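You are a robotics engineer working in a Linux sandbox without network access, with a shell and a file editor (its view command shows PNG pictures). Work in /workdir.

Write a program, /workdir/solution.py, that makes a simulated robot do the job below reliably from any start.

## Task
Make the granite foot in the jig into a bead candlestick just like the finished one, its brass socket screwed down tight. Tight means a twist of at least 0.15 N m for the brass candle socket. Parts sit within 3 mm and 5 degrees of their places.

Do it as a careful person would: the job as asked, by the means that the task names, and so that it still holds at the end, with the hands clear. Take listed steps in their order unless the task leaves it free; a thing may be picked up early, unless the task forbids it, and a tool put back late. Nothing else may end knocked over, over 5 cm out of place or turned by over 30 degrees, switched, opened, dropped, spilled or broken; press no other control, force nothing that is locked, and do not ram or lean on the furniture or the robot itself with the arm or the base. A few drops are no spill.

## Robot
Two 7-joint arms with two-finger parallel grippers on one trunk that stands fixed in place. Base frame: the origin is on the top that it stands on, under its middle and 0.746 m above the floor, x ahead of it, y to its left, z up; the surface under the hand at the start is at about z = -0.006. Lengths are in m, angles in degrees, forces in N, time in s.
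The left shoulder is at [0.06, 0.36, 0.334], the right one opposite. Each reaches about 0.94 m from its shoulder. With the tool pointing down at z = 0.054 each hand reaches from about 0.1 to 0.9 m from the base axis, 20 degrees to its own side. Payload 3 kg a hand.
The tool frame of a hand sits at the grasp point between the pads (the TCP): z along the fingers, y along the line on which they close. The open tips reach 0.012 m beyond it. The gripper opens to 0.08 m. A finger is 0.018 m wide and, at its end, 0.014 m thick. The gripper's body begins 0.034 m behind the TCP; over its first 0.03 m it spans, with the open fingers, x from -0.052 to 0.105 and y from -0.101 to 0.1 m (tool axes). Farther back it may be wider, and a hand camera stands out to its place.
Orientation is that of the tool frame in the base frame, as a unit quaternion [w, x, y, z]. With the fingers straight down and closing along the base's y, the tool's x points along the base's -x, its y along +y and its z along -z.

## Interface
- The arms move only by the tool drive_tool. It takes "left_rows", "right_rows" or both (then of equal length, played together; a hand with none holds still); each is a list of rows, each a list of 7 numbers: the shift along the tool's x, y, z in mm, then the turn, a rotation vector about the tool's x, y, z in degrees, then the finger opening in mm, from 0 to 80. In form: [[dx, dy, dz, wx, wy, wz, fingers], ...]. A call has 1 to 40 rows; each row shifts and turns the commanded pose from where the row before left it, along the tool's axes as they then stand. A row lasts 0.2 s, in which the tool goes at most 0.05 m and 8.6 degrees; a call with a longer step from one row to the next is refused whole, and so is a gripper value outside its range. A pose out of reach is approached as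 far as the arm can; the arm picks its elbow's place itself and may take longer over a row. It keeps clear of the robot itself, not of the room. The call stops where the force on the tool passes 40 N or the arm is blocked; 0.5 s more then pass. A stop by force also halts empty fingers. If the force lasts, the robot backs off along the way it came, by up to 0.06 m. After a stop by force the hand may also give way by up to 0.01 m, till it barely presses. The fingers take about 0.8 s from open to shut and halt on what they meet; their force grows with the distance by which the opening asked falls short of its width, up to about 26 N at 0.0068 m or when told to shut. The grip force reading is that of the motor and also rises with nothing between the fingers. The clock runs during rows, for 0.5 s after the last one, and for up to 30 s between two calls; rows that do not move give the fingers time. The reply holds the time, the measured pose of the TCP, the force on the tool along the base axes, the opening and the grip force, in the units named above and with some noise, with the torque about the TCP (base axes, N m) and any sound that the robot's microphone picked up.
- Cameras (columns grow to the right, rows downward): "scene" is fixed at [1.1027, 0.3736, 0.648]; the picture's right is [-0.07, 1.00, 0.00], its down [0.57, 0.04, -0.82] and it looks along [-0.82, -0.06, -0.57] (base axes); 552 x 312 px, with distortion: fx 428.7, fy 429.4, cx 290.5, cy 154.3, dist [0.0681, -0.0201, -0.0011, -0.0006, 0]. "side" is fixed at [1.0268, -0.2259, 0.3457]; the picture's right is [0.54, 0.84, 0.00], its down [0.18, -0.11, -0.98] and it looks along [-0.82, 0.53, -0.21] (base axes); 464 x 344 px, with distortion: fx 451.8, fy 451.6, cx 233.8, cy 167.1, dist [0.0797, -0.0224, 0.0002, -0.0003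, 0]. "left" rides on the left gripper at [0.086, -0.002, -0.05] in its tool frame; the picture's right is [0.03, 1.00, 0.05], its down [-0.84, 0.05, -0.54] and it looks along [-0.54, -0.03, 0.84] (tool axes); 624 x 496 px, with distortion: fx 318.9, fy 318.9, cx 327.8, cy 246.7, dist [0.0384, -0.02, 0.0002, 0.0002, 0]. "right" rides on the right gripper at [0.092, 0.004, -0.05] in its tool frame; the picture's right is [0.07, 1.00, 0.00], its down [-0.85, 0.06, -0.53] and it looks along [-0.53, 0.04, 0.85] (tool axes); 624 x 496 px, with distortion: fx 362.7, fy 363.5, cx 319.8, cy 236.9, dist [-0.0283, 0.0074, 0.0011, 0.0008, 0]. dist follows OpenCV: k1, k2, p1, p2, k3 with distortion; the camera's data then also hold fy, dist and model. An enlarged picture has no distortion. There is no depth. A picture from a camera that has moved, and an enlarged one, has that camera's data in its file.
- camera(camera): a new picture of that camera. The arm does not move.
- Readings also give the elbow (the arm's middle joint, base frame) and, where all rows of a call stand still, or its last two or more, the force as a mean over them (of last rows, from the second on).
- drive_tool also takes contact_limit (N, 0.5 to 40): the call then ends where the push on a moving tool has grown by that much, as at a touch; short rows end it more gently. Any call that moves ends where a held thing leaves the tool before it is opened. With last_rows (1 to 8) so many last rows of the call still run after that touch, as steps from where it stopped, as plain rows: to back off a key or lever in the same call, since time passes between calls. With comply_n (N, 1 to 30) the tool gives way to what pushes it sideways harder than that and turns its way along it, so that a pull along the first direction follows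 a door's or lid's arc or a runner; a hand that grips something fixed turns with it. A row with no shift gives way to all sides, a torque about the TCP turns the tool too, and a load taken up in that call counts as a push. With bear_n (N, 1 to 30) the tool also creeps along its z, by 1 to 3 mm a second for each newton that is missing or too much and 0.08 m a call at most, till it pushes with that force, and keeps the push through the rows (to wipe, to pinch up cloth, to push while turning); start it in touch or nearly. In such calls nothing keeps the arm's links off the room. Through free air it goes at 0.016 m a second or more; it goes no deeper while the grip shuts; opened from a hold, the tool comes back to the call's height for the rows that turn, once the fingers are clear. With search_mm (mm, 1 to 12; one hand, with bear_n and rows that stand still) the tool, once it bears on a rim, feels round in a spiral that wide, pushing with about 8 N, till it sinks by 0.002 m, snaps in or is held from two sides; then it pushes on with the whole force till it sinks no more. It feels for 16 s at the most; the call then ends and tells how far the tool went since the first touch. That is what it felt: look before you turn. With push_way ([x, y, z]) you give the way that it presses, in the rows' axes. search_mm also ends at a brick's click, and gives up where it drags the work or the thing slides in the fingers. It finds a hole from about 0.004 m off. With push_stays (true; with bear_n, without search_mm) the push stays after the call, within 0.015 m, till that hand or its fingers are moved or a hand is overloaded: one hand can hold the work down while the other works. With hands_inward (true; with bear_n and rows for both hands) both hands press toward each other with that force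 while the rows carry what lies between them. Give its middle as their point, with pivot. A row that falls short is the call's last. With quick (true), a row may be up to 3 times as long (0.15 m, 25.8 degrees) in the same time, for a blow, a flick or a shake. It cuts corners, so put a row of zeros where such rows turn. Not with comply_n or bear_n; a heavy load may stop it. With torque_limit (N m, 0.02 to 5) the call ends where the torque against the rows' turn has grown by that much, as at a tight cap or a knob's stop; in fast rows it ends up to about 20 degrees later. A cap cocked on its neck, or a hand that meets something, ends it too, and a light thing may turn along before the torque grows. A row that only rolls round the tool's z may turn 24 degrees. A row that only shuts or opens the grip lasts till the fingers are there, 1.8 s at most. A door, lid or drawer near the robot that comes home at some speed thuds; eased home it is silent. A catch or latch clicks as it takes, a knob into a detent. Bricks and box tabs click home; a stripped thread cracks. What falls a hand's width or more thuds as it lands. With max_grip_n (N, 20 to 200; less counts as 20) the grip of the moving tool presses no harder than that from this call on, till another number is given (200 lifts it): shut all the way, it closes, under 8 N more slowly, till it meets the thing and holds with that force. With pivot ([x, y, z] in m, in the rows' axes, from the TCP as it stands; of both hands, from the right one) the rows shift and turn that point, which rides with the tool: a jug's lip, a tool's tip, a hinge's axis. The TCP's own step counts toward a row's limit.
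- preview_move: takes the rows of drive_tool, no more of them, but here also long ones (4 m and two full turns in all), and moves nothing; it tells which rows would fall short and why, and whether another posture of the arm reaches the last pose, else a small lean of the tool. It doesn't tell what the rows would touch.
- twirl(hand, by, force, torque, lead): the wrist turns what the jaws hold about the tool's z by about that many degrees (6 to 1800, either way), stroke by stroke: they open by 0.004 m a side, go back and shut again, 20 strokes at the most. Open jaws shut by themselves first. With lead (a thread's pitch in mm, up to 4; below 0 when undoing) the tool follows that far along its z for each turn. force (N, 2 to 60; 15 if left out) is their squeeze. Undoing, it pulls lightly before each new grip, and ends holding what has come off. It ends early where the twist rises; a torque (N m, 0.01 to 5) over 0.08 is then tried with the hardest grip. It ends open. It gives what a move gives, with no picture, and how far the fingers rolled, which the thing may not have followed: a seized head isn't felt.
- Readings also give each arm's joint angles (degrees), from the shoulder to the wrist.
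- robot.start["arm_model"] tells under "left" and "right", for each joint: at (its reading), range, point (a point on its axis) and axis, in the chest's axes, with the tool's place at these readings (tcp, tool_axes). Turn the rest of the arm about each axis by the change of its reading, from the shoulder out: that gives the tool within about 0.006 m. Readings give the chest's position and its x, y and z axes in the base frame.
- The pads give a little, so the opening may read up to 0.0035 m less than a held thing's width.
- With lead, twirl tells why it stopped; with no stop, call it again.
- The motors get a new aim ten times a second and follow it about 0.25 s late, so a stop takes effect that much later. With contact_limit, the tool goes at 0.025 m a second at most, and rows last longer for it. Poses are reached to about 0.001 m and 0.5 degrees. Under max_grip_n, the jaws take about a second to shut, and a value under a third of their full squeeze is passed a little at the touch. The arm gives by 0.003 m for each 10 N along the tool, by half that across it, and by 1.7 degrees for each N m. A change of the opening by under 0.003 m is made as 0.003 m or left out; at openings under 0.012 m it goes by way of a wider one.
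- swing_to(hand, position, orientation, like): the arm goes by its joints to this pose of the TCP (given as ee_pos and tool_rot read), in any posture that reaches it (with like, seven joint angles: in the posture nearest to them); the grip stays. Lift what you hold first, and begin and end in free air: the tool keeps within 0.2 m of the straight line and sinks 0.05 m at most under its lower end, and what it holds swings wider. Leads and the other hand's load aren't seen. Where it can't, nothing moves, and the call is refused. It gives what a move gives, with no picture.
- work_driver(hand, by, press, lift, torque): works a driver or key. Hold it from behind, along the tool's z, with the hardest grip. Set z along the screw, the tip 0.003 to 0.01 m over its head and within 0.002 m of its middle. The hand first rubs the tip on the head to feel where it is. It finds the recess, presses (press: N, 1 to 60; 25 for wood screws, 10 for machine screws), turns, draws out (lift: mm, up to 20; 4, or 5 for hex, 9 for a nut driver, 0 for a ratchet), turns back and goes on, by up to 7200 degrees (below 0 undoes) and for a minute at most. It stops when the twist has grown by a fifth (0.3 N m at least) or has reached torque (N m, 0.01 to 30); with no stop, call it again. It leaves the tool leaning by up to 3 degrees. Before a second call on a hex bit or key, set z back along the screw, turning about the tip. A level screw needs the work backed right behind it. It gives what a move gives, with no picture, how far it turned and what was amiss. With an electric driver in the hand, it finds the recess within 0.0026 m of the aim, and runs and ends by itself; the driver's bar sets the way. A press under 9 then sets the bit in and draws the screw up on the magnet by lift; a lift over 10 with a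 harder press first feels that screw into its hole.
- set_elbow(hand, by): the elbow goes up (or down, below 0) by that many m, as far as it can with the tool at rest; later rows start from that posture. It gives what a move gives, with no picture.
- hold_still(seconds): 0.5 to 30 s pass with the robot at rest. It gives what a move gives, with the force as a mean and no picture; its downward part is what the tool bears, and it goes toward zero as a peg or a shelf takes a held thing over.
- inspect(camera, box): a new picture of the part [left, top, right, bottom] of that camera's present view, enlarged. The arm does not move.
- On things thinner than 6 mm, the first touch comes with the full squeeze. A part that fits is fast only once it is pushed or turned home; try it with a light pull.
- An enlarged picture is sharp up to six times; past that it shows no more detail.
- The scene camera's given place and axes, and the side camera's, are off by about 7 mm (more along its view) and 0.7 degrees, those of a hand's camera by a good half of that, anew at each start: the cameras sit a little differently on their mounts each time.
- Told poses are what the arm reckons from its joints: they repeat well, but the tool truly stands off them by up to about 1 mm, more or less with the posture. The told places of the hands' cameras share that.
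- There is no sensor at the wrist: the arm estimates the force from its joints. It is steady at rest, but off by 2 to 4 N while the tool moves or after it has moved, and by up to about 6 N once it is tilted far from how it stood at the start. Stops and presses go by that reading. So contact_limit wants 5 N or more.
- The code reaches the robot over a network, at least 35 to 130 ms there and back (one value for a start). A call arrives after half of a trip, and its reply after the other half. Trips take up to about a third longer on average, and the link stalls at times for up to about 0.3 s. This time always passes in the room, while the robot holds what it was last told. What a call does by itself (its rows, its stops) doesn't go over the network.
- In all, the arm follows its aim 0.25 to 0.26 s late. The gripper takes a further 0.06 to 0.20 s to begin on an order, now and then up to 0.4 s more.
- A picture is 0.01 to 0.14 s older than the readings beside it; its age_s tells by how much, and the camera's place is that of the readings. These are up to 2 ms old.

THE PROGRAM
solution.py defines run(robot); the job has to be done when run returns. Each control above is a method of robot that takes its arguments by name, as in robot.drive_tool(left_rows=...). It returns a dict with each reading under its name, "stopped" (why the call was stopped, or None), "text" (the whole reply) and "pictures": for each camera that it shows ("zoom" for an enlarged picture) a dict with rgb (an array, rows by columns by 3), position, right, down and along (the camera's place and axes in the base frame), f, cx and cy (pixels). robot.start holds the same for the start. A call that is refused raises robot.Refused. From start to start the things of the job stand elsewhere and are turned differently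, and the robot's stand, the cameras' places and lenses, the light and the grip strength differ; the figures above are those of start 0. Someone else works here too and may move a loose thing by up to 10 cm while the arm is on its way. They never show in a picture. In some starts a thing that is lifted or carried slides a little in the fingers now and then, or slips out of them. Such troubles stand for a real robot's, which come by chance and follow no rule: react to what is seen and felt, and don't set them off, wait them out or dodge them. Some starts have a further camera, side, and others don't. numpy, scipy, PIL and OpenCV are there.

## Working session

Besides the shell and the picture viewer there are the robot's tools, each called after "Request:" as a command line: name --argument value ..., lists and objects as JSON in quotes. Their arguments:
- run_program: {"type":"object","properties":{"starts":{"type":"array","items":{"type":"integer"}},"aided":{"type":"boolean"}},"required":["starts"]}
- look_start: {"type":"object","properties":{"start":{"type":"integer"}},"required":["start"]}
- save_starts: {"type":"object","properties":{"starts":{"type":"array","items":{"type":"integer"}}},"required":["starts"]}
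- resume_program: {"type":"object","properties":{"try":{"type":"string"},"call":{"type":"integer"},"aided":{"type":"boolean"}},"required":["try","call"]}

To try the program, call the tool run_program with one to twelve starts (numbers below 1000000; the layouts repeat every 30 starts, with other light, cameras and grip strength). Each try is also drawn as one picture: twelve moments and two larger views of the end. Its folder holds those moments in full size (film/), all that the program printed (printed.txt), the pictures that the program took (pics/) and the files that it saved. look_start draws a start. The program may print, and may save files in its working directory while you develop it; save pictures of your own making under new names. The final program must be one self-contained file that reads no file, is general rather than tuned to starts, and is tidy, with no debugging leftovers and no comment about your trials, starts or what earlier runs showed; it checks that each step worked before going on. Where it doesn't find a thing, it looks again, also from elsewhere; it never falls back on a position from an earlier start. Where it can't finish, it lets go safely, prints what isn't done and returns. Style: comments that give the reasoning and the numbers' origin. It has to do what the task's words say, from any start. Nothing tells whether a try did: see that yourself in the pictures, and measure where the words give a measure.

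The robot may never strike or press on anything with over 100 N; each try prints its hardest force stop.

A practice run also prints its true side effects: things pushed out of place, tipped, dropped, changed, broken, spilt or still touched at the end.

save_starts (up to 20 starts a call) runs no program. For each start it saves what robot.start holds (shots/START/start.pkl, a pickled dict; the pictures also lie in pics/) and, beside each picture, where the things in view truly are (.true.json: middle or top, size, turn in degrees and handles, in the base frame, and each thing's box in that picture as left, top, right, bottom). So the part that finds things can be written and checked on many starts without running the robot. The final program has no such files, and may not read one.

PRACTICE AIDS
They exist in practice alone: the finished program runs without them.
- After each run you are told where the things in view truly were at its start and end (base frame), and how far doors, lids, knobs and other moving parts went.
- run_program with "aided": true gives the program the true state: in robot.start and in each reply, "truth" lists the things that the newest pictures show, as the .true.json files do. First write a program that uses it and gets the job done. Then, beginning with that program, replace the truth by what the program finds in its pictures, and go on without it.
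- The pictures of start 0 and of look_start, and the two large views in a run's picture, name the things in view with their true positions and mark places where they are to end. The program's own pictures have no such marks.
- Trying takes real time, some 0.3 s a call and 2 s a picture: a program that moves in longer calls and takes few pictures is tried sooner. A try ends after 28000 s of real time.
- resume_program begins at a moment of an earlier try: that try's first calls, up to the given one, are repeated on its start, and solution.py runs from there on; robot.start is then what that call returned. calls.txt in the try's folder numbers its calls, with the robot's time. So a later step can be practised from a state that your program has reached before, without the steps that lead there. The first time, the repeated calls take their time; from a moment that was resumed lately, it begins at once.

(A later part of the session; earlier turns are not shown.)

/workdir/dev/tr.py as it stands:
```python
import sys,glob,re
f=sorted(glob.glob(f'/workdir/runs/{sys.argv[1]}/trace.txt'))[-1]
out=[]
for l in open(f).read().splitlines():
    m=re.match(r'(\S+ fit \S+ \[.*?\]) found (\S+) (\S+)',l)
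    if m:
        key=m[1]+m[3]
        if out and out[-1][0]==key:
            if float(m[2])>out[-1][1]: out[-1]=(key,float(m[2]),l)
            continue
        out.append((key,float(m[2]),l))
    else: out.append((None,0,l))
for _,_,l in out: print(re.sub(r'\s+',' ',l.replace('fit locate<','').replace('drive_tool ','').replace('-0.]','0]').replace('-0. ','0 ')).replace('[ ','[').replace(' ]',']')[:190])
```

```bash
cd /workdir && cat src/50_bench.py
```

```text
# ---------------------------------------------------------------------------
# The bench: what stands where, and looking to find out
# ---------------------------------------------------------------------------

SURVEY_HEIGHT = 0.56    # from here a hand camera shows about a metre of the table
NEAR_HEIGHT = 0.43      # the lowest at which the hand passes over everything
WORK_RADIUS = 0.49      # round the jig; the job's things stand within it, other jobs' beyond
NO_BALLS = np.zeros((0, 4))
ANY_PART = np.array([(0, 0, 0.0045, 0.031)])    # a ball round whichever part is between the pads


def other(hand):
    return HANDS[hand == "left"]


class Bench:
    def __init__(self, rig):
        self.rig = rig
        scene = View(rig.robot.camera(camera="scene")["pictures"]["scene"])
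        aim = scene.on_level(scene.middle, 0)       # the scene camera is aimed roughly at the work
        self.middle = np.clip(aim, [0.25, -0.55, 0], [0.45, 0.55, 0])
        self.patches = []           # nothing is surveyed yet, so the arms stay high
        self.table = 0.0
        self.scale = 1.0
        self.post = None            # the collar and rod of the foot in the jig
        self.jig_yaw = 0.0
        self.sample = None          # the pan and socket of the finished candlestick
        self.loose = {}             # parts on the table, as last seen
        self.ever_taken = []        # all the places where parts have been seen
        self.clutter = NO_BALLS     # other things near the part last looked for
        self.wide_clutter = None    # and all round the jig
        self.guessed = []           # places of doubtful matches that have been tried
        self.stack = []             # parts on the rod
        self.hand = None            # the hand at work
        self.way_out = []           # the places by which it gets free again

    # Getting about

    def plate(self):
        return Block(self.post.middle, self.table + PLATE_HEIGHT * self.scale,
                     half=(PLATE_HALF * self.scale,) * 2, yaw=self.jig_yaw)

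    def candlestick_blocks(self):
        if not self.patches:
            return []
        foot, sample = self.post.at(0), self.sample
        slab, cleat = SLAB_HALF * self.scale, CLEAT_REACH * self.scale
        blocks = [Block(foot, foot[2], half=(slab, slab), yaw=self.jig_yaw),
                  *(Block(foot, foot[2] - 0.005, half=(cleat, 0.7 * slab), yaw=self.jig_yaw + more) for more in (0, 90)),
                  Block(foot, self.post.at(1)[2], THREAD.radius),
                  Block(sample.middle, self.table + 0.025, 0.055), Block(sample.middle, sample.at(1)[2] + 0.005, 0.023),
                  Block(sample.middle, sample.middle[2], 0.036, bottom=sample.at(0)[2] - 0.005)]
        return blocks + [self.block_round(body) for body in self.stack]

    @staticmethod
    def block_round(body):
        upright = abs(body.axis[2]) > 0.95
        half_height = body.height / 2 if upright else body.radius
        top, bottom = body.middle[2] + half_height, body.middle[2] - half_height
        if upright:
            return Block(body.middle, top, body.radius, bottom=bottom)
        yaw = np.degrees(np.arctan2(body.axis[1], body.axis[0]))
        return Block(body.middle, top, 0.004, (body.height / 2 - 0.003, body.radius - 0.004), yaw, bottom)

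    def blocks(self, without=None):
        if not self.patches:
            return []
        parts = [self.block_round(body) for name, body in self.loose.items() if name != without]
        return self.candlestick_blocks() + [self.plate()] + parts

    def room(self, hand, tool=None, without=None, clutter=NO_BALLS, other_joints=RESTING):
        """The surroundings of one arm; as a rule the other one rests meanwhile."""
        frames = link_frames(other(hand), other_joints)
        links = LINK_BALLS[other(hand)] + [np.array([(0, 0, -0.07, 0.125)])]
        balls = np.vstack([TRUNK_BALLS, clutter, *(carried(frames[:, i], link)[0] for i, link in enumerate(links))])
        return Surroundings(hand, hand_balls(OPEN) if tool is None else tool, self.blocks(without),
                            balls, self.table, self.patches)

    def travel(self, hand, joints):
        tool = np.vstack([hand_balls(self.rig.width(hand)), ANY_PART if self.rig.holds(hand) else NO_BALLS])
        self.rig.travel(self.room(hand, tool, other_joints=self.rig.joints(other(hand))), joints)

    def rest(self, hand):
        if np.abs(self.rig.joints(hand) - RESTING).max() > 15:
            self.travel(hand, RESTING)

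    def go(self, options, purpose):
        """Get to the first pose of the best option that turns out to be reachable."""
        self.leave()
        reason, failed = "no posture is clear", []
        untried = (option for option in self.rig.workable(options)
                   if all(joint_distance(option.joints, joints) > ALIKE for joints in failed))
        for option in itertools.islice(untried, 8):
            try:
                self.rest(other(option.hand))
                self.travel(option.hand, option.joints)
                if len(option.poses) == 1 or self.rig.can_follow(option.room, option.whole_way()[1:]):
                    break
                reason = "the arm would not get through"
            except Setback as setback:
                reason = setback
            failed.append(option.joints)
        else:
            raise Setback(f"could not get into place to {purpose}: {reason}")
        self.hand, (position, rotation) = option.hand, option.poses[0]
        self.way_out = [position, position + option.above * UP]
        if option.above and self.rig.feel(option.hand, position, rotation) > 3 * MM:
            raise Setback(f"the hand touched something on its way to {purpose}")
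        return option

    def leave(self):
        """Back up the way the hand came, till it is free to swing."""
        while self.way_out:
            (position, rotation), goal = self.rig.pose(self.hand), self.way_out.pop(0)
            try:
                if goal[2] > position[2] + 2 * MM:
                    self.rig.move(self.hand, goal, rotation, speed=0.035)
            except Slipped:     # that ends a move early
                self.way_out.insert(0, goal)
                raise

    # Looking

    def look_down(self, point, height, hands=HANDS, yaws=range(0, 360, 30), leeway=(0, 0.08, 0.16, 0.3)):
        """Put a camera over a point, or as near as it gets. Returns the hand and its yaw."""
        rooms = [self.room(hand) for hand in hands]
        for away in leeway:
            places = [at_height(point + away * heading(way), 0) for way in range(0, 360 if away else 1, 60)]
            options = [Option(room, [self.rig.viewpoint(room.hand, place, height, yaw, LOOK_DOWN)],
                              self.sight_cost(point, place + height * UP), yaw)
                       for room in rooms for place in places for yaw in yaws]
            with contextlib.suppress(Setback):
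                option = self.go(options, "look down")
                return option.hand, option.detail
        raise Setback("no camera gets over the place to be looked at")

    def from_two_sides(self, point, distance, slope=45, yaws=range(0, 360, 15)):
        """Aim a camera down this slope at a point from one side, then from another. Yields the hand each time.
        A little chance in the choice makes a second try look from elsewhere."""
        for _ in range(2):
            options = []
            for room, yaw, further in itertools.product(map(self.room, HANDS), yaws, (0, 0.08, 0.18)):
                pose = self.rig.viewpoint(room.hand, point, distance + further, yaw, LOOK_DOWN - 90 + slope)
                options.append(Option(room, [pose], 12 * further + self.sight_cost(point, pose[0]) + self.rig.rng.random(), yaw))
            option = self.go(options, "look from the side")
            yield option.hand
            yaws = [option.detail + side * more for side in (-1, 1) for more in range(60, 136, 15)]

    def sight_cost(self, point, eye):
        """High where the trunk or the sample stands in the line of sight."""
        line = np.array(ball_row(point + 0.06 * unit(eye - point), eye, 0.025, 15))
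        blocks = TRUNK_BLOCKS + [block for block in self.candlestick_blocks() if apart(block.middle, point) > 0.03]
        return 10 * (min(ball_gap(line, TRUNK_BALLS), *(block.gap(line).min() for block in blocks)) < 0)

    def lookouts(self):
        """Places to look down from, nearest to the work first; together they show all that is in reach."""
        places = [*grid_points([0.2, 0.55], np.arange(-0.7, 0.71, 0.35), [0]),
                  *grid_points([-0.1], [-0.65, -0.18, 0.18, 0.65], [0])]
        return sorted(places, key=lambda place: apart(place, self.middle))

    # The first survey

    def check_cameras(self):
        """Calibrate both hand cameras over the work. Returns the pictures taken for it."""
        for hand in HANDS:
            position, rotation = self.rig.pose(hand)
            self.rig.move(hand, at_height(position, max(position[2], Surroundings.UNSEEN_HEIGHT + 0.05)), rotation)
        views = []
        for hand in sorted(HANDS, key=lambda hand: -apart(SHOULDER[hand], self.middle)):
            for share in (0, 0.3, 0.6, 1):      # failing that, ever nearer to where this arm works at ease
                point = self.middle + share * (SHOULDER[hand] * [1, 0.5, 0] + [0.35, 0, 0] - self.middle)
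                with contextlib.suppress(Setback):
                    _, yaw = self.look_down(point, SURVEY_HEIGHT, [hand], leeway=[0])
                    before = self.rig.quarters(hand)
                    self.look_down(point, SURVEY_HEIGHT, [hand], range(yaw + 120, yaw + 241, 30), leeway=[0])
                    after = self.rig.quarters(hand)
                    self.rig.calibrate(hand, before, after)
                    views += before + after
                    break
            else:
                raise Setback(f"the {hand} camera could not be checked")
        return views

    def find_candlesticks(self, views):
        """Find the bare foot and the finished candlestick; both stand on speckled slabs."""
        tried = []
        for lookout in self.lookouts():
            for place in granite_places(views):
                known = [body.middle for body in (self.post, self.sample) if body]
                if (len(known) < 2 and all(apart(place, p) > 0.08 for p in known)
                        and sum(apart(place, p) < 0.04 for p in tried) < 2):
                    tried.append(place)
                    with contextlib.suppress(Setback):
                        self.examine(place)
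            if self.post and self.sample:
                self.middle, self.patches = self.post.middle, [(self.post.middle, WORK_RADIUS)]
                return
            views = self.rig.quarters(self.look_down(lookout, SURVEY_HEIGHT)[0])
        raise Setback("did not find " + ("the finished candlestick" if self.post else "the foot in its jig"))

    def examine(self, place):
        """See whether a slab carries a bare rod, or a pan and a socket. The sample may be stouter or slimmer."""
        base, top = at_height(place, PLATE_HEIGHT + SLAB_HEIGHT), at_height(place, PAN_LEVEL + 0.014)
        low, high = zip(*[[self.rig.close_up(hand, point, 0.055) for point in (base, top)]
                          for hand in self.from_two_sides((base + top) / 2, 0.4)])
        crowns = [Body("sample", CROWN.stretched(factor), top, UP, 1.0) for factor in (0.91, 1, 1.1)]
        crown, finished = locate(high, crowns, 2 * MM, shifts_within(2 * MM, 0.028, 0.022), 8, grow=0.05)
        post, bare = locate_post(low, high, base, 0.026)
        if bare > max(finished, SEEN):
            self.post = post
        elif finished > SEEN:
            self.sample = crown

    def measure_foot(self):
        """From close by, the heights of collar and rod tip give the parts' scale and the table's height."""
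        base, tip = self.post.at(0), self.post.at(1)
        low, high, wide = zip(*[[self.rig.close_up(hand, *aim) for aim in ((base, 0.025), (tip, 0.025), (base, 0.09))]
                                for hand in self.from_two_sides(self.post.middle, 0.24)])
        post, found = locate_post(low, high, base, 0.008)
        if found < SEEN:
            raise Setback("the rod and its collar are not seen clearly")
        self.post, self.scale = post, post.scale
        self.table = post.at(0)[2] - (SLAB_HEIGHT + PLATE_HEIGHT) * post.scale
        squares = (at_height(post.middle, self.plate().top), PLATE_HALF), (post.at(0), SLAB_HALF)
        self.jig_yaw = max(range(0, 90, 2), key=lambda yaw: sum(
            support(wide, lambda view: square_outline(middle, half * post.scale, yaw), np.zeros((1, 3)), 3 * MM)[0]
            for middle, half in squares))

    def read_candlestick(self, crown, level):
        """From low down, so that the pan does not hide the top bead."""
        middle = at_height(crown.middle, level + 0.09)
        views = [self.rig.close_up(hand, middle, 0.075) for hand in self.from_two_sides(middle, 0.28, slope=27)]
        return read_beads(views, crown, level)

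    # Loose parts

    def level_at(self, point):
        """Height of what a loose part lies on: the table or, if it rolled there, the jig's plate."""
        plate = self.plate()
        return plate.top if plate.gap(np.array([*at_height(point, self.table), 0])) < 0 else self.table

    def scan(self, place, height, wanted):
        """Look from above for the wanted part, and keep track of the others.
        Returns how sure its best match is, that match and the pictures."""
        hand, _ = self.look_down(place, height)
        views = self.rig.quarters(hand)
        for view, block in itertools.product(views, self.candlestick_blocks() + TRUNK_BLOCKS):
            view.cover(block.corners())
        for name in SHAPES:
            known = self.loose.get(name)
            below = known and apart(known.middle, views[0].eye) < 0.25
            if name != wanted and (known and not below or name in [body.name for body in self.stack]):
                continue
            roughs = self.candidates(views, name)
            if below and name != wanted and any(apart(rough.middle, known.middle) < 0.01 for rough in roughs):
                body, found = known, SURE
            else:
                body, found = self.best_confirmed(hand, [known] * bool(below) + roughs[:5 if name == wanted else 2])
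            if name == wanted:
                sighting = found, body, views
            if found >= SURE:
                self.note(body)
                for view in views:      # so that it is not taken for another part as well
                    view.cover(body.outline(view)[0])
        if self.wide_clutter is None:
            self.wide_clutter = self.clutter_in(views, self.middle, 0.4)
        return sighting

    def note(self, body):
        """Remember where a part lies; whatever was thought to lie there has gone."""
        self.loose = {name: old for name, old in self.loose.items() if apart(old.middle, body.middle) > 0.018}
        self.loose[body.name] = body
        self.ever_taken.append(at_height(body.middle, self.table))

    def best_confirmed(self, hand, roughs):
        best = None, 0.0
        for rough in roughs:
            best = max(best, self.confirm(hand, rough), key=lambda fit: fit[1])
            if best[1] > SURE + 0.05:
                break
        return best

    def candidates(self, views, name):
        """Rough poses that a part may have in pictures from above, likeliest first."""
        rated, reach = [], max(0.4 * SHAPES[name].height, 0.009)    # a long part is roundest off its middle
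        for view in views:
            for pixel in likely_pixels(view, name, self.scale):
                level = self.level_at(view.on_level(pixel, self.table + 0.015))
                guesses = resting_poses(name, self.scale, view, pixel, level, 20)
                score, body = next(matches([view], guesses, 1.5 * MM, shifts_within(1.5 * MM, reach)))
                rated.append((score * colour_match([view], body), body.middle, body))
        return [body for score, _, body in well_apart(rated, 0.02) if score > 0.12]

    def confirm(self, hand, rough):
        """A part's exact pose from a close-up, and how sure it is: not at all if another part fits better there."""
        view = self.rig.close_up(hand, rough.middle, max(rough.radius, rough.height / 2) + 0.016)
        body, found, colour = self.fit_resting(view, rough.name, rough.middle)
        for name in WOOD_LIKE if rough.name in WOOD_LIKE else ():
            if name != rough.name and SEEN < found < 1.5 * SURE:
                rival, rival_found, rival_colour = self.fit_resting(view, name, body.middle)
                if rival_found * rival_colour > found * colour and apart(rival.middle, body.middle) < 0.015:
                    return body, 0.0
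        return body, found

    def fit_resting(self, view, name, near):
        """The best resting pose near a place, the share of its outline found and the match of its colour.
        That share counts for less where the part is half hidden, too dark or far from the work."""
        guesses = resting_poses(name, self.scale, view, view.project(near), self.level_at(near), 10)
        body, found = locate([view], guesses, MM, shifts_within(MM, 0.012), 8, shift=(5, 5, 0), lean=3, grow=0.005)
        colour = colour_match([view], body)
        found *= min(view.shows(body.outline(view)[0]).mean() / 0.8, 1) * (colour > RIGHT_COLOUR)
        found *= 1 if apart(body.middle, self.middle) < WORK_RADIUS else 0.7
        if name == "cream":     # its ribs blur its outline, which its whiteness makes up for
            found *= np.interp(paleness(view, body), (1.3, 1.8), (0.5, 1.2))
        return replace(body, scale=self.scale), found, colour

    def find(self, name):
        """Look for a part from straight above where it was last seen, then all round the work.
        Only if a whole round shows no clear match is the best doubtful one tried, and none of those twice."""
        looks = [(place, SURVEY_HEIGHT) for place in [self.middle] + self.lookouts()]
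        if name in self.loose:
            looks.insert(0, (self.loose[name].middle, NEAR_HEIGHT))
        best, body, views = SEEN, None, None
        for place, height in looks:
            with contextlib.suppress(Setback):
                found, match, pictures = self.scan(place, height, name)
                if found >= SURE or found > best and all(apart(match.middle, old) > 0.02 for old in self.guessed):
                    best, body, views = found, match, pictures
            if best >= SURE:
                break
        else:
            if body is None or len(self.guessed) > 3:
                raise Missing(f"did not find the {name} part")
            self.guessed.append(body.middle)
        self.note(body)
        if height != NEAR_HEIGHT:
            with contextlib.suppress(Setback):
                _, _, views = self.scan(body.middle, NEAR_HEIGHT, name)
        del self.patches[1:]
        self.clutter = self.clutter_in(views, body.middle, 0.18)
        return self.loose.setdefault(name, body)

    def clutter_in(self, views, middle, reach):
        """Balls on whatever else may be in the hand's way: things darker than shade,
        or greener than wood as the sample's sign is."""
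        cells = at_height(middle, self.table + 0.015) + shifts_within(0.01, reach)
        odd = np.zeros(len(cells), bool)
        for view in views:
            for block in self.blocks() + TRUNK_BLOCKS + BASE_PLATES:
                view.cover(replace(block, radius=block.radius + 0.008).corners())
            shown = view.shows(cells)
            red, green, blue = view.colours(cells[shown]).T + 5
            odd[shown] |= (red < 0.85 * green) | (red + green + blue < 0.35 * np.percentile(view.rgb.sum(2), 25))
        return np.column_stack([cells[odd] + 0.012 * UP, np.full(odd.sum(), 0.01)])
```

```bash
cd /workdir && cat src/00_head.py src/40_rig.py
```

```text
"""Build a bead candlestick like the finished sample and screw its socket down."""

import contextlib
import heapq
import itertools
from dataclasses import dataclass, replace
from functools import cache, partial

import cv2
import numpy as np
from scipy import ndimage
from scipy.optimize import least_squares
from scipy.spatial import Delaunay
from scipy.spatial.transform import Rotation

MM = 0.001
UP = np.array([0.0, 0.0, 1.0])
HANDS = ("left", "right")


class Setback(Exception):
    """A step did not work; the message says what was seen or felt."""


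class Missing(Setback):
    """A part was looked for everywhere in vain."""


class GivenUp(Exception):
    """A step has failed too often to be tried again."""


class Slipped(Exception):
    """The part in the hand has left the fingers."""


def unit(v):
    v = np.asarray(v, float)
    return v / (np.linalg.norm(v, axis=-1, keepdims=True) + 1e-12)


def apart(a, b):
    """Distance seen from above."""
    return np.linalg.norm(np.asarray(a)[..., :2] - np.asarray(b)[..., :2], axis=-1)


def at_height(point, z):
    return np.array([point[0], point[1], z], float)


def heading(yaw):
    return np.array([np.cos(np.radians(yaw)), np.sin(np.radians(yaw)), 0.0])


def turn(axis, degrees):
    """Rotation matrix about an axis."""
    return Rotation.from_rotvec(unit(axis) * np.radians(degrees)).as_matrix()


def angle_between(a, b):
    return np.degrees(np.arccos(np.clip(unit(a) @ unit(b), -1, 1)))


def frame_about(axis):
    """Some right-handed frame whose third column is the axis."""
    axis = unit(axis)
    first = unit(np.cross([0, 1, 0] if abs(axis[2]) > 0.7 else UP, axis))
    return np.column_stack([first, np.cross(axis, first), axis])


def grid_points(*ranges):
    return np.stack(np.meshgrid(*ranges, indexing="ij"), -1).reshape(-1, len(ranges))


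def tool_rotation(yaw, tilt):
    """Fingers down, turned by yaw about the vertical, then tilted about their
    closing line. A positive tilt lifts the camera; at 33 degrees it looks straight down."""
    return turn(UP, yaw) @ np.diag([-1.0, 1.0, -1.0]) @ turn([0, 1, 0], tilt)




# ---------------------------------------------------------------------------
# Driving the robot
# ---------------------------------------------------------------------------

OPEN = 0.08
GRIP_N = 20             # the lightest grip there is; it holds every part
NO_LIMIT = 200          # lifts that limit
TOUCH_N = 7             # just over the error of the force reading on a moving arm
RESTING = np.array([-110, -20, 0, 125, 0, 75, -45.0])   # hand high up, behind its own side
LOOK_DOWN = 33          # the tool's tilt at which its camera looks straight down

# Edges of one finger pad that its camera sees, as (x, y beyond the pad's face, z) in mm.
PAD_EDGES = MM * np.array([
    [(8.7, 9.3, -4.4), (8.7, 9.3, 7.0)], [(8.7, 0.8, -5.4), (8.7, 8.3, -5.4)], [(8.7, -0.2, -4.9), (8.7, -0.2, 0.6)],
    [(8.2, -0.2, -5.4), (3.3, -0.2, -5.4)], [(-8.2, -0.2, -5.4), (-3.3, -0.2, -5.4)],
    [(-8.7, 0.3, -5.4), (-8.7, 6.8, -5.4)], [(7.3, 0.8, 11.0), (7.3, 8.3, 11.0)], [(8.2, -0.2, 1.1), (3.3, -0.2, 1.1)],
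    [(8.2, -0.2, 5.7), (3.3, -0.2, 5.7)], [(-8.7, -0.2, -4.9), (-8.7, -0.2, 0.6)]])


def cover_fingers(view, position, rotation, width):
    pad = grid_points([-9.2, 9.2], [-0.7, 14.5], [-6, 11.3])
    shank = np.vstack([grid_points([-9.2, 9.2], [9, 16], [-5]), grid_points([-11, 11], [6, 28], [-34])])
    for corners, side in itertools.product((pad, shank), (-1, 1)):
        view.cover(position + (corners * MM + [0, width / 2, 0]) * [1, side, 1] @ rotation.T)


@dataclass
class Option:
    """One way to do a step: the arm gets to the first pose and goes on through the others by rows.
    Where that pose is too hemmed in for a swing, the hand comes down to it from a height above."""
    room: Surroundings
    poses: list
    cost: float = 0.0
    detail: object = None
    above: float = 0.0
    joints: np.ndarray = None   # where the swing ends

    @property
    def hand(self):
        return self.room.hand

    def whole_way(self):
        position, rotation = self.poses[0]
        return line(position + self.above * UP, position, rotation)[:-1] * (self.above > 0) + self.poses


def line(first, last, rotation):
    """Poses along a straight way, near enough together for the clearance checks."""
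    count = int(np.linalg.norm(last - first) / 0.02) + 2
    return [(position, rotation) for position in np.linspace(first, last, count)]


def strain(hand, joints):
    """Cost of postures near a joint's end, near a singularity or twisted out of the usual."""
    near_end = np.maximum(1 - np.minimum(joints - JOINT_LOW, JOINT_HIGH - joints) / 20, 0)
    weakest = np.linalg.svd(jacobians(link_frames(hand, joints)), compute_uv=False)[:, -1]
    return (4 * (near_end ** 2).sum(1) + 4 * np.maximum(1 - weakest / 0.07, 0) ** 2
            + (np.abs(joints[:, 2]) + 0.5 * np.abs(joints[:, 4])) / 120 + (joints[:, 2] / 75) ** 2)


def tightness(gap):
    return 4 * np.maximum(1 - gap / 0.015, 0) ** 2


class Rig:
    """The robot with its newest readings, its cameras' corrections and safe moves."""

    def __init__(self, robot):
        self.robot = robot
        self.reading = robot.start
        self.opening = {hand: OPEN for hand in HANDS}
        self.mount_error = {hand: np.zeros(6) for hand in HANDS}
        self.rng = np.random.default_rng(0)
        self.last_goal = RESTING
        self.unlucky = np.zeros((0, 7))     # postures from which a step has failed
        self.mounted = {}       # each hand's camera in its tool frame
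        for hand in HANDS:
            position, rotation = self.pose(hand)
            view = self.mounted[hand] = View(robot.camera(camera=hand)["pictures"][hand])
            view.eye, view.axes = (view.eye - position) @ rotation, view.axes @ rotation

    def pose(self, hand):
        w, x, y, z = self.reading[f"{hand}_tool_rot"]
        return np.array(self.reading[f"{hand}_ee_pos"], float), Rotation.from_quat([x, y, z, w]).as_matrix()

    def joints(self, hand):
        return np.array(self.reading[f"{hand}_joint angles"], float)

    def width(self, hand):
        return self.reading[f"{hand}_width"]

    def twist(self, hand):
        return self.reading[f"{hand}_ft_torque"][2]

    def holds(self, hand):
        return self.width(hand) > 0.008 and self.reading[f"{hand}_gripper_force"] > GRIP_N / 4

    def call(self, control, **arguments):
        """Run a control that moves the robot. Returns why it was stopped, or None."""
        holding = [hand for hand in HANDS if self.holds(hand)]
        try:
            self.reading = getattr(self.robot, control)(**arguments)
        except self.robot.Refused as refusal:
            raise Setback(f"{control} was refused: {refusal}") from None
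        if any(self.opening[hand] == 0 and not self.holds(hand) for hand in holding):
            raise Slipped
        return self.reading["stopped"]

    # Straight moves

    def rows(self, hand, poses, speed):
        rows = []
        position, rotation = self.pose(hand)
        for goal, goal_rotation in poses:
            twist = Rotation.from_matrix(rotation.T @ goal_rotation).as_rotvec(degrees=True)
            count = int(max(np.linalg.norm(goal - position) / (0.2 * speed), np.linalg.norm(twist) / 8)) + 1
            for _ in range(count):
                rows.append([*(goal - position) @ rotation / count / MM, *twist / count, self.opening[hand] / MM])
                rotation = rotation @ Rotation.from_rotvec(twist / count, degrees=True).as_matrix()
            position = goal
        return {f"{hand}_rows": np.array(rows).tolist()}

    def can_follow(self, room, poses):
        """Whether rows get through these poses from the posture that the arm really has now."""
        track, _ = follow(room.hand, self.joints(room.hand), poses)
        try:
            preview = self.robot.preview_move(**self.rows(room.hand, poses, 1.0))
        except self.robot.Refused:
            return False
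        return "fall short" not in preview["text"] and room.link_gap(track[0]).min() > 2 * MM - ELBOW_DOUBT

    def move(self, hand, position, rotation, speed=0.05):
        """A straight move through free air."""
        if stopped := self.call("drive_tool", **self.rows(hand, [(position, rotation)], speed)):
            raise Setback(f"the {hand} hand was stopped: {stopped}")
        if np.linalg.norm(self.pose(hand)[0] - position) > 4 * MM:
            raise Setback(f"the {hand} hand fell short of its aim")

    def feel(self, hand, position, rotation, force=TOUCH_N):
        """A slow straight move that ends at a touch. Returns the distance that was left."""
        self.call("drive_tool", contact_limit=force, **self.rows(hand, [(position, rotation)], 0.025))
        return np.linalg.norm(self.pose(hand)[0] - position)

    def feel_for_hole(self, hand):
        """Bear down lightly and feel round in a small spiral till the held part has sunk home."""
        down = -UP @ self.pose(hand)[1]
        self.call("drive_tool", bear_n=TOUCH_N, search_mm=2, push_way=down.tolist(), **{f"{hand}_rows": [[0] * 7] * 3})

    def roll_to(self, hand, position, rotation):
        """Roll about the fingers' own direction, for which rows may be three times as long."""
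        now, turned = self.pose(hand)
        roll = Rotation.from_matrix(turned.T @ rotation).as_rotvec(degrees=True)[2]
        count = int(abs(roll) / 23) + 1
        self.call("drive_tool", **{f"{hand}_rows": [[0, 0, 0, 0, 0, roll / count, self.opening[hand] / MM]] * count})
        self.move(hand, position, rotation)

    def fingers(self, hand, opening, limit=GRIP_N):
        self.opening[hand] = min(opening, OPEN)
        self.call("drive_tool", max_grip_n=limit, **{f"{hand}_rows": [[0] * 6 + [float(self.opening[hand] / MM)]] * 2})

    # Swings

    def weigh(self, option, afresh):
        """Check an option in ever dearer stages. Each yields it with its cost so far; the last with its posture."""
        yield option
        hand, room, (position, rotation) = option.hand, option.room, option.poses[0]
        heights = (0, 0.04, 0.08, 0.12, 0.16) if len(option.poses) > 1 else (0,)
        if room.hand_gap(option.poses) < 2 * MM:
            return
        for above in heights:
            if room.hand_gap([(position + above * UP, rotation)], OWN_GAP) > 0.012:
                break
        else:
            return
        poses = replace(option, above=above).whole_way()
        gap = room.hand_gap(poses)
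        if gap < 2 * MM:
            return
        yield (option := replace(option, above=above, cost=option.cost + tightness(gap) + 5 * above))

        joints = postures_for(hand, *poses[0])
        if not len(joints):
            return
        failures = (joint_distance(joints[:, None], self.unlucky) < 2 * ALIKE).sum(1)
        distances = 0 if afresh else joint_distance(joints, self.joints(hand))
        costs = option.cost + strain(hand, joints) + 1.5 * failures + distances / 150
        yield replace(option, cost=costs.min())

        order = np.argsort(costs)[::2]
        order = order[room.link_gap(joints[order]) > 2 * MM][:12]
        if not len(order):
            return
        track, through = follow(hand, joints[order], poses)
        gaps = room.link_gap(track.reshape(-1, 7)).reshape(len(order), -1).min(1)
        costs = costs[order] + tightness(gaps) + np.maximum(strain(hand, track[:, -1]) - strain(hand, track[:, 0]), 0)
        costs[~through | (gaps < 2 * MM)] = np.inf
        if np.isfinite(costs.min()):
            yield replace(option, cost=costs.min(), joints=joints[order[costs.argmin()]])

    def workable(self, options, afresh=False):
        """The options that the arm can follow without touching anything, best first, with their postures.
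        The way from the present posture counts too, unless the options are weighed afresh for later.
        A stage only adds cost, so an option's next stage can wait till it is the cheapest."""
        stages = heapq.merge(*(self.weigh(option, afresh) for option in options), key=lambda option: option.cost)
        return (option for option in stages if option.joints is not None)

    def travel(self, room, goal):
        """Swing along a free way. A leg that is refused or ends in another posture is shunned from then on."""
        hand, shunned, self.last_goal = room.hand, [], goal
        while len(shunned) < 4 and all(joint_distance(posture, goal) > 1 for posture in shunned):
            way = find_way(room, self.joints(hand), goal, shunned, self.rng)
            missed = next((posture for posture in short_legs(hand, way) if not self.swing(hand, posture)), None)
            if missed is None:
                return
            shunned.append(missed)
        raise Setback(f"the {hand} arm would not swing there")

    def swing(self, hand, joints):
        """Returns whether the arm got to this posture."""
        tool = link_frames(hand, joints)[0, 6]
        quaternion = np.roll(Rotation.from_matrix(tool[:3, :3]).as_quat(), 1)
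        try:
            stopped = self.call("swing_to", hand=hand, position=tool[:3, 3].tolist(),
                                orientation=quaternion.tolist(), like=joints.tolist())
        except Setback:
            return False
        if stopped:
            raise Setback(f"the {hand} arm was stopped on its way: {stopped}")
        return joint_distance(self.joints(hand), joints) < ALIKE

    # Pictures

    def enlarged(self, hand, low, high):
        """Only enlarged pictures are used: they are sharper and truer in colour than plain ones."""
        box = [int(value) for value in (*low, *high)]
        view = View(self.robot.inspect(camera=hand, box=box)["pictures"]["zoom"], self.mount_error[hand])
        cover_fingers(view, *self.pose(hand), self.width(hand))
        return view

    def close_up(self, hand, point, reach):
        """An enlarged picture of what lies within reach of a point."""
        position, rotation = self.pose(hand)
        camera, point = self.mounted[hand], (point - position) @ rotation
        corners = camera.project(point + reach * np.vstack([camera.axes, -camera.axes]))
        share = np.clip((np.ptp(corners, axis=0) / camera.size).max(), 1 / 6, 0.9)      # sharp up to six times
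        low = np.clip(camera.project(point) - share * camera.size / 2, 0, (1 - share) * camera.size)
        return self.enlarged(hand, low, low + share * camera.size)

    def quarters(self, hand):
        """The whole field of view as four overlapping enlargements."""
        size = self.mounted[hand].size
        return [self.enlarged(hand, corner * size, (corner + 0.56) * size)
                for corner in np.array(list(itertools.product((0, 0.44), repeat=2)))]

    def viewpoint(self, hand, target, distance, yaw, tilt):
        """The pose with this yaw and tilt whose camera has the target in the middle of its picture."""
        camera, rotation = self.mounted[hand], tool_rotation(yaw, tilt)
        return target - rotation @ (camera.eye + distance * camera.axes[2]), rotation

    def calibrate(self, hand, before, after):
        """The told pose of a hand camera is off by more than a bead's bore forgives.

        The finger pads, at known places close by, show how it is shifted. How it is tilted
        shows far off: before and after are pictures from one place with the hand turned round."""
        edges = {}
        for opening in (0.024, 0.05, OPEN):
            self.fingers(hand, opening)
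            position, rotation = self.pose(hand)
            for side in (-1, 1):
                lines = position + (PAD_EDGES + [0, self.width(hand) / 2, 0]) * [1, side, 1] @ rotation.T
                edges[self.close_up(hand, lines[1].mean(0), 0.018)] = (
                    np.linspace(lines[:, 0], lines[:, 1], 8).reshape(-1, 3),
                    np.tile(unit(lines[:, 1] - lines[:, 0]), (8, 1)))

        def fit_pads(first):
            def place(x, points, view):
                shift, rotation = (first + x)[:3], Rotation.from_rotvec((first + x)[3:]).as_matrix()
                return view.eye + ((points - view.eye) @ view.axes.T - shift) @ rotation @ view.axes

            def model(x, view):
                in_picture = view.holds(view.project(place(x, edges[view][0], view)))
                return [values[in_picture] for values in edges[view]]

            spread = [4 * MM] * 3 + [1e-8, 1e-8, 0.01]
            x, found = fit_edges(edges, model, place, spread, narrowing(0.6 * MM, 0.07 * MM))
            return first + x, found

        shifts = shifts_within(0.5 * MM, 12 * MM, 6 * MM) * [1, 1, 3]      # it is off most along its view
        scores = sum(agreement(view, points, outline_in(view, points, tangents)[1], -shifts @ view.axes, 3.0).mean(1)
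                     for view, (points, tangents) in edges.items())
        error, found = max((fit_pads(np.r_[shift, 0, 0, 0]) for shift in shifts[np.argsort(-scores)[:12:3]]),
                           key=lambda fit: fit[1])
        marks = [(pair, common_features(*pair)) for pair in itertools.product(before, after)]
        if found < SEEN or sum(pixels.shape[1] for _, pixels in marks) < 20:
            raise Setback(f"the {hand} camera shows too little to be checked")

        def tilted(tilt):
            """The error with this tilt, taken about the pads so that they stay where they are seen."""
            return error + np.r_[np.cross([*tilt, 0], self.mounted[hand].axes @ self.mounted[hand].eye), tilt, 0]

        def mismatch(tilt):
            for view in before + after:
                view.correct(tilted(tilt))
            return np.vstack([a.on_level(pixels[0], 0) - b.on_level(pixels[1], 0) for (a, b), pixels in marks]).ravel()

        tilt = least_squares(mismatch, [0, 0], loss="soft_l1", f_scale=0.3 * MM, gtol=None).x
        self.mount_error[hand] = fit_pads(tilted(tilt))[0]
```

```bash
cd /workdir && cat src/30_shapes.py | head -120; cd dev; python tr.py 035_start91 2>/dev/null | head -90; cat resume.cfg resume.py
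```

```text
# ---------------------------------------------------------------------------
# The parts, as bodies of revolution
# ---------------------------------------------------------------------------

class Shape:
    """A turned part. Its profile is a list of (radius, height) in mm that runs from the bore
    outward along the underside, up the outside and back in along the top."""

    CELL = 0.1 * MM

    def __init__(self, profile):
        self.profile = np.array(profile, float) * MM
        self.radius, self.height = self.profile.max(0)
        self.runs = np.diff(self.profile, axis=0)
        self.normals = unit(self.runs[:, ::-1] * [1, -1])
        cells = np.round(self.profile / self.CELL).astype(np.int32) + [0, 2]
        filled = cv2.fillPoly(np.zeros(cells.max(0)[::-1] + 3, np.uint8), [cells], 1)
        self.solid = cv2.erode(filled, np.ones((5, 5), np.uint8))   # so that a grazing ray counts as free

    def stretched(self, factor):
        return Shape(self.profile / MM * [1, factor])

    def visible(self, points, eye):
        steps = np.linspace(0.07, 1, 40)[:, None] ** 2 * 2.5 * max(self.radius, 0.01)
        path = points[:, None] + steps * unit(eye - points)[:, None]
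        cells = np.stack([path[..., 2] / self.CELL + 2.5, np.hypot(path[..., 0], path[..., 1]) / self.CELL + 0.5], -1)
        rows, columns = np.clip(cells.astype(int), 0, np.array(self.solid.shape) - 1).T
        return ~self.solid[rows, columns].any(0)

    def edges(self, eye):
        """Points and tangents of the outline and the sharp rims as seen from eye (own frame)."""
        points, tangents, spacing = [], [], min(1.2 * MM, self.radius / 7)
        for (r, z), before, after in zip(self.profile[1:-1], self.normals, self.normals[1:]):
            angles = np.linspace(0, 2 * np.pi, int(2 * np.pi * r / spacing) + 8, endpoint=False)
            out = np.column_stack([np.cos(angles), np.sin(angles), 0 * angles])
            to_eye = np.column_stack([out @ eye - r, np.full(len(out), eye[2] - z)])
            faces = to_eye @ before > 0, to_eye @ after > 0
            shown = faces[0] | faces[1] if before @ after < 0.82 else faces[0] ^ faces[1]
            points.append(out[shown] * r + z * UP)
            tangents.append(out[shown][:, [1, 0, 2]] * [-1, 1, 0])
        for (r, z), run, normal in zip(self.profile, self.runs, self.normals):
            grazing = (normal[0] * r - normal[1] * (eye[2] - z)) / (normal[0] * np.hypot(*eye[:2]) + 1e-12)
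            count = round(np.linalg.norm(run) / spacing)
            for side in (-1, 1) if abs(grazing) < 1 and count else ():
                angle = np.arctan2(eye[1], eye[0]) + side * np.arccos(grazing)
                plane = np.array([[np.cos(angle), np.sin(angle), 0], UP])
                points.append(([r, z] + (np.arange(count)[:, None] + 0.5) / count * run) @ plane)
                tangents.append(np.tile(unit(run) @ plane, (count, 1)))
        points, tangents = np.concatenate(points), np.concatenate(tangents)
        seen = np.flatnonzero(self.visible(points, eye))
        # Rims seen edge-on pile up on one line, which must not count several times.
        cells = np.floor(unit(points[seen] - eye) @ frame_about(eye)[:, :2] * np.linalg.norm(eye) / (0.8 * spacing))
        seen = seen[np.sort(np.unique(cells @ [1, 1e4], return_index=True)[1])]
        return points[seen], tangents[seen]

    def surface(self, eye, spacing=2.5 * MM):
        """Points spread over the part of the surface that faces eye."""
        points = []
        for start, run, normal in zip(self.profile, self.runs, self.normals):
            count = round(np.linalg.norm(run) / spacing)
            for r, z in start + (np.arange(count)[:, None] + 0.5) / max(count, 1) * run:
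                angles = np.arange(0, 2 * np.pi, spacing / r)
                out = np.column_stack([np.cos(angles), np.sin(angles), 0 * angles])
                ring = out * r + z * UP
                points.append(ring[((out * normal[0] + UP * normal[1]) * unit(eye - ring)).sum(1) > 0.45])
        points = np.concatenate(points)
        return points[self.visible(points, eye)]


def bored(outside):
    """A bead's profile from its outside; every bead has the same countersunk bore."""
    height = outside[-1][1]
    return [(2.9, height / 2), (2.9, 0.9), (3.8, 0), *outside, (3.8, height), (2.9, height - 0.9), (2.9, height / 2)]


def mirrored(lower_half):
    return bored(lower_half + [(r, 2 * lower_half[-1][1] - z) for r, z in lower_half[-2::-1]])


# Outlines traced from close pictures. A set of parts may be some percent larger or smaller.
BARREL = mirrored([(10.5, 0), (13, 2.1), (14.6, 7.2), (15, 13)])
BALL = mirrored([(8.8, 0), (11, 1.1), (12.7, 2.7), (14.3, 5.6), (15.7, 10.3), (16, 14.5)])
SHAPES = {name: Shape(profile) for name, profile in {
    "teal": BARREL,
    "purple": BARREL,
    "red": BALL,
    "green": BALL,
    "yellow": mirrored([(6.4, 0), (13.4, 8), (13.9, 11)]),
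    "blue": bored([(6.9, 0), (11.4, 6.2), (13.1, 10.5), (14.4, 17), (14.3, 20.5), (12.8, 22)]),
    "pan": [(2.9, 2), (2.9, 1), (3.8, 0), (10, 0), (19, 2), (26.4, 6.1), (27.8, 11), (26.7, 11), (24.7, 7.6), (19, 4.2),
            (10, 3), (2.9, 3), (2.9, 2)],
    "socket": [(0, 9), (2.4, 9), (2.6, 0.9), (3.6, 0), (8, 0), (8, 1.8), (6, 5), (6.4, 9), (11, 12.8),
               (14, 19), (14.1, 33.9), (14.5, 34.9), (14.5, 37), (11, 37), (11, 18), (0, 18)],
    "cream": mirrored([(7.7, 0), (9.3, 0.5), (11, 2.3), (12.1, 5.7), (12.4, 10)]),
}.items()}
BEADS = [name for name in SHAPES if name not in ("pan", "socket")]
RIB_DEPTH = {"cream": 0.5 * MM}     # its outline wavers by this much round the profile
SAME_BOTH_WAYS = [name for name in BEADS if name != "blue"]

# The foot is a granite slab with a brass collar and a rod. In the jig it stands on a plate, between cleats.
SLAB_HALF, SLAB_HEIGHT = 36 * MM, 20.5 * MM
PLATE_HALF, PLATE_HEIGHT = 70 * MM, 9 * MM
CLEAT_REACH = 52 * MM
PAN_LEVEL = 146 * MM        # over the slab's underside, where the rod's thread begins
COLLAR = Shape([(0, 0), (15, 0), (15, 1.2), (10, 3.4), (10, 6.3), (0, 6.3)])
POST = Shape([*COLLAR.profile[:-1] / MM, (2.5, 6.3), (2.5, 134.9), (1.5, 136.8), (0, 136.8)])
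THREAD = Shape([(0, 0), (2.45, 0), (2.45, 10.1), (1.5, 12), (0, 12)])
TIP = Shape([(2.45, 0), (2.45, 5.6), (1.5, 7.5), (0, 7.5)])     # what shows over the pan
PAN_FLOOR = 3 * MM          # its thickness under the socket
CROWN = Shape(np.vstack([SHAPES["pan"].profile[2:11], SHAPES["socket"].profile[4:] + [0, PAN_FLOOR]]) / MM)


@dataclass
class Body:
    """A shape somewhere: middle is half way up its axis, and axis points from its bottom to its top."""
    name: str
    shape: Shape
    middle: np.ndarray
419/2 went look down left cost 0.4 tilt 33 0 [-10. -31. 0 127. -6. 117. -11.] gap 45.0 
419/7 fit_resting [6] found 0.67 purple at [226.9 713.6 7.3] axis [0.03 0 1.] s 0.950 err [-0.1 -0.4 0.3]
419/7 colour purple 0.96
419/8 fit_resting [7] found 0.61 green at [175.6 548.6 8.7] axis [-0.03 0.03 1.] s 0.946 err [0.6 -0.4 0.7]
419/8 colour green 0.99
419/8 colour pan 1.00
419/8 colour pan 0.00
419/8 colour pan 0.99
419/8 colour pan 0.00
419/8 colour pan 0.96
419/8 colour pan 0.49
419/8 colour pan 0.02
419/8 colour pan 0.83
419/8 colour pan 1.00
419/8 colour pan 0.00
419/8 colour pan 0.95
419/8 colour pan 0.00
419/8 colour pan 0.99
419/8 colour pan 0.00
419/8 colour pan 0.01
419/8 colour pan 0.80
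419/8 colour pan 0.93
419/8 colour pan 0.02
419/8 colour pan 0.02
419/8 colour pan 0.80
419/8 colour pan 0.00
419/8 colour pan 0.86
419/8 colour pan 0.00
419/8 colour pan 0.89
419/8 colour pan 0.01
419/8 colour pan 0.97
419/8 colour pan 0.06
419/8 colour pan 0.68
419/8 colour pan 0.03
419/8 colour pan 0.87
419/8 colour pan 0.02
419/8 colour pan 0.85
419/9 colour pan 0.01
419/9 colour pan 0.95
419/9 fit_resting [8] found 0.57 pan at [419.9 548.5 0.1] axis [0 0 -1.] s 0.963 err [-0.1 -0.5 0.1]
419/9 colour pan 0.99
419/10 fit_resting [9] found 0.16 socket at [298.7 407.2 16.2] axis [-0.94 -0.17 0.31] s 0.950 err [101.7 119.2 8.2]
419/10 colour socket 0.31
419/11 fit_resting [10] found 0.59 socket at [196.9 287.8 8.7] axis [-0.3 0.95 0.] s 0.959 err [-0.1 -0.2 0.7]
419/11 colour socket 0.99
419/11 clutter 17
419/11 scan 0.57
427/11 went look down left cost 0.3 tilt 33 330 [-14. -4. 0. 121. -22. 88. -38.] gap 45.0 
427/15 colour pan 0.01
427/15 colour pan 0.99
427/15 colour pan 1.00
427/15 colour pan 0.07
427/15 colour pan 1.00
427/15 colour pan 0.00
427/15 colour pan 0.97
427/15 colour pan 0.06
427/15 colour pan 0.00
427/15 colour pan 0.96
427/15 colour pan 1.00
427/15 colour pan 0.00
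427/15 colour pan 1.00
427/15 colour pan 0.00
427/15 colour pan 0.03
427/15 colour pan 0.82
427/15 colour pan 0.01
427/15 colour pan 0.99
427/15 colour pan 0.97
427/15 colour pan 0.01
427/15 colour pan 0.00
427/15 colour pan 1.00
427/15 colour pan 0.09
427/15 colour pan 0.98
427/15 colour pan 0.00
427/15 colour pan 0.91
427/15 colour pan 0.00
427/15 colour pan 0.87
427/16 colour pan 0.01
427/16 colour pan 0.99
427/16 fit_resting [15] found 0.49 pan at [420.8 548.8 0.1] axis [0. 0. -1.] s 0.962 err [0.8 -0.2 0.1]
427/16 colour pan 0.98
427/16 scan 0.49
427/16 clutter 20
437/16 went grip the pan part left cost 12.0 tilt -28 False [-14. 13. -8. 148. 110. 16. -137.] gap 42.9 
438/16 fingers<pick at [436.4 546.5 76.] w 64.7 g 0.1 F [-0.5, 2.5, -0.3] 
438/17 colour pan 0.01
438/17 colour pan 0.99
438/17 fit_resting [16] found 0.51 pan at [420. 548.4 0.1] axis [0. -0.01 -1.] s 0.956 err [0 -0.6 0.1]
438/17 colour pan 0.99
443/17 feel<pick at [417.7 549. 11.7] w 64.7 g 0.1 F [1.2, 1.1, -1.4] 
444/17 feel<pick at [418.5 548.9 9.2] w 64.7 g 0.1 F [0.2, 1.6, -1.2] stopped in row 2 (left hand): the force on the tool changed by as much 
dict(run='034_start91',stack='teal cream red yellow blue'.split(),do="B.add('pan')")
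def _run(robot):
    import re
    cfg=eval(open('/workdir/dev/resume.cfg').read())
    D=pickle.load(open(f"/workdir/runs/{cfg['run']}/log.pkl",'rb')); L=D['log']; T=L[-1]['truth']
    B=Builder(robot); b=B.bench
    for e in L:
        if e['err'] is not None: B.rig.mount_error[e['hand']]=e['err']
    l=[l for l in open(f"/workdir/runs/{cfg['run']}/trace.txt") if 'foot scale' in l][0].split()
    sc=b.scale=float(l[3]); b.table=float(l[5]); b.jig_yaw=float(l[7])
    b.post=Body('post',POST,at_height(T['foot']['centre'],b.table+(SLAB_HEIGHT+PLATE_HEIGHT+POST.height/2)*sc),UP,sc)
    S=T['sample']; b.sample=Body('sample',CROWN,at_height(S['centre'],S['foot_top_z'][1]-0.02),UP,1)
    b.middle,b.patches=b.post.middle,[(b.post.middle,WORK_RADIUS)]
    for h in HANDS: B.rig.opening[h]=B.rig.width(h)
    for n in cfg['stack']: b.stack.append(B.seated(n))
    try: exec(cfg['do'],{**globals(),**locals()})
    except Exception: traceback.print_exc()
    B.finish()
```

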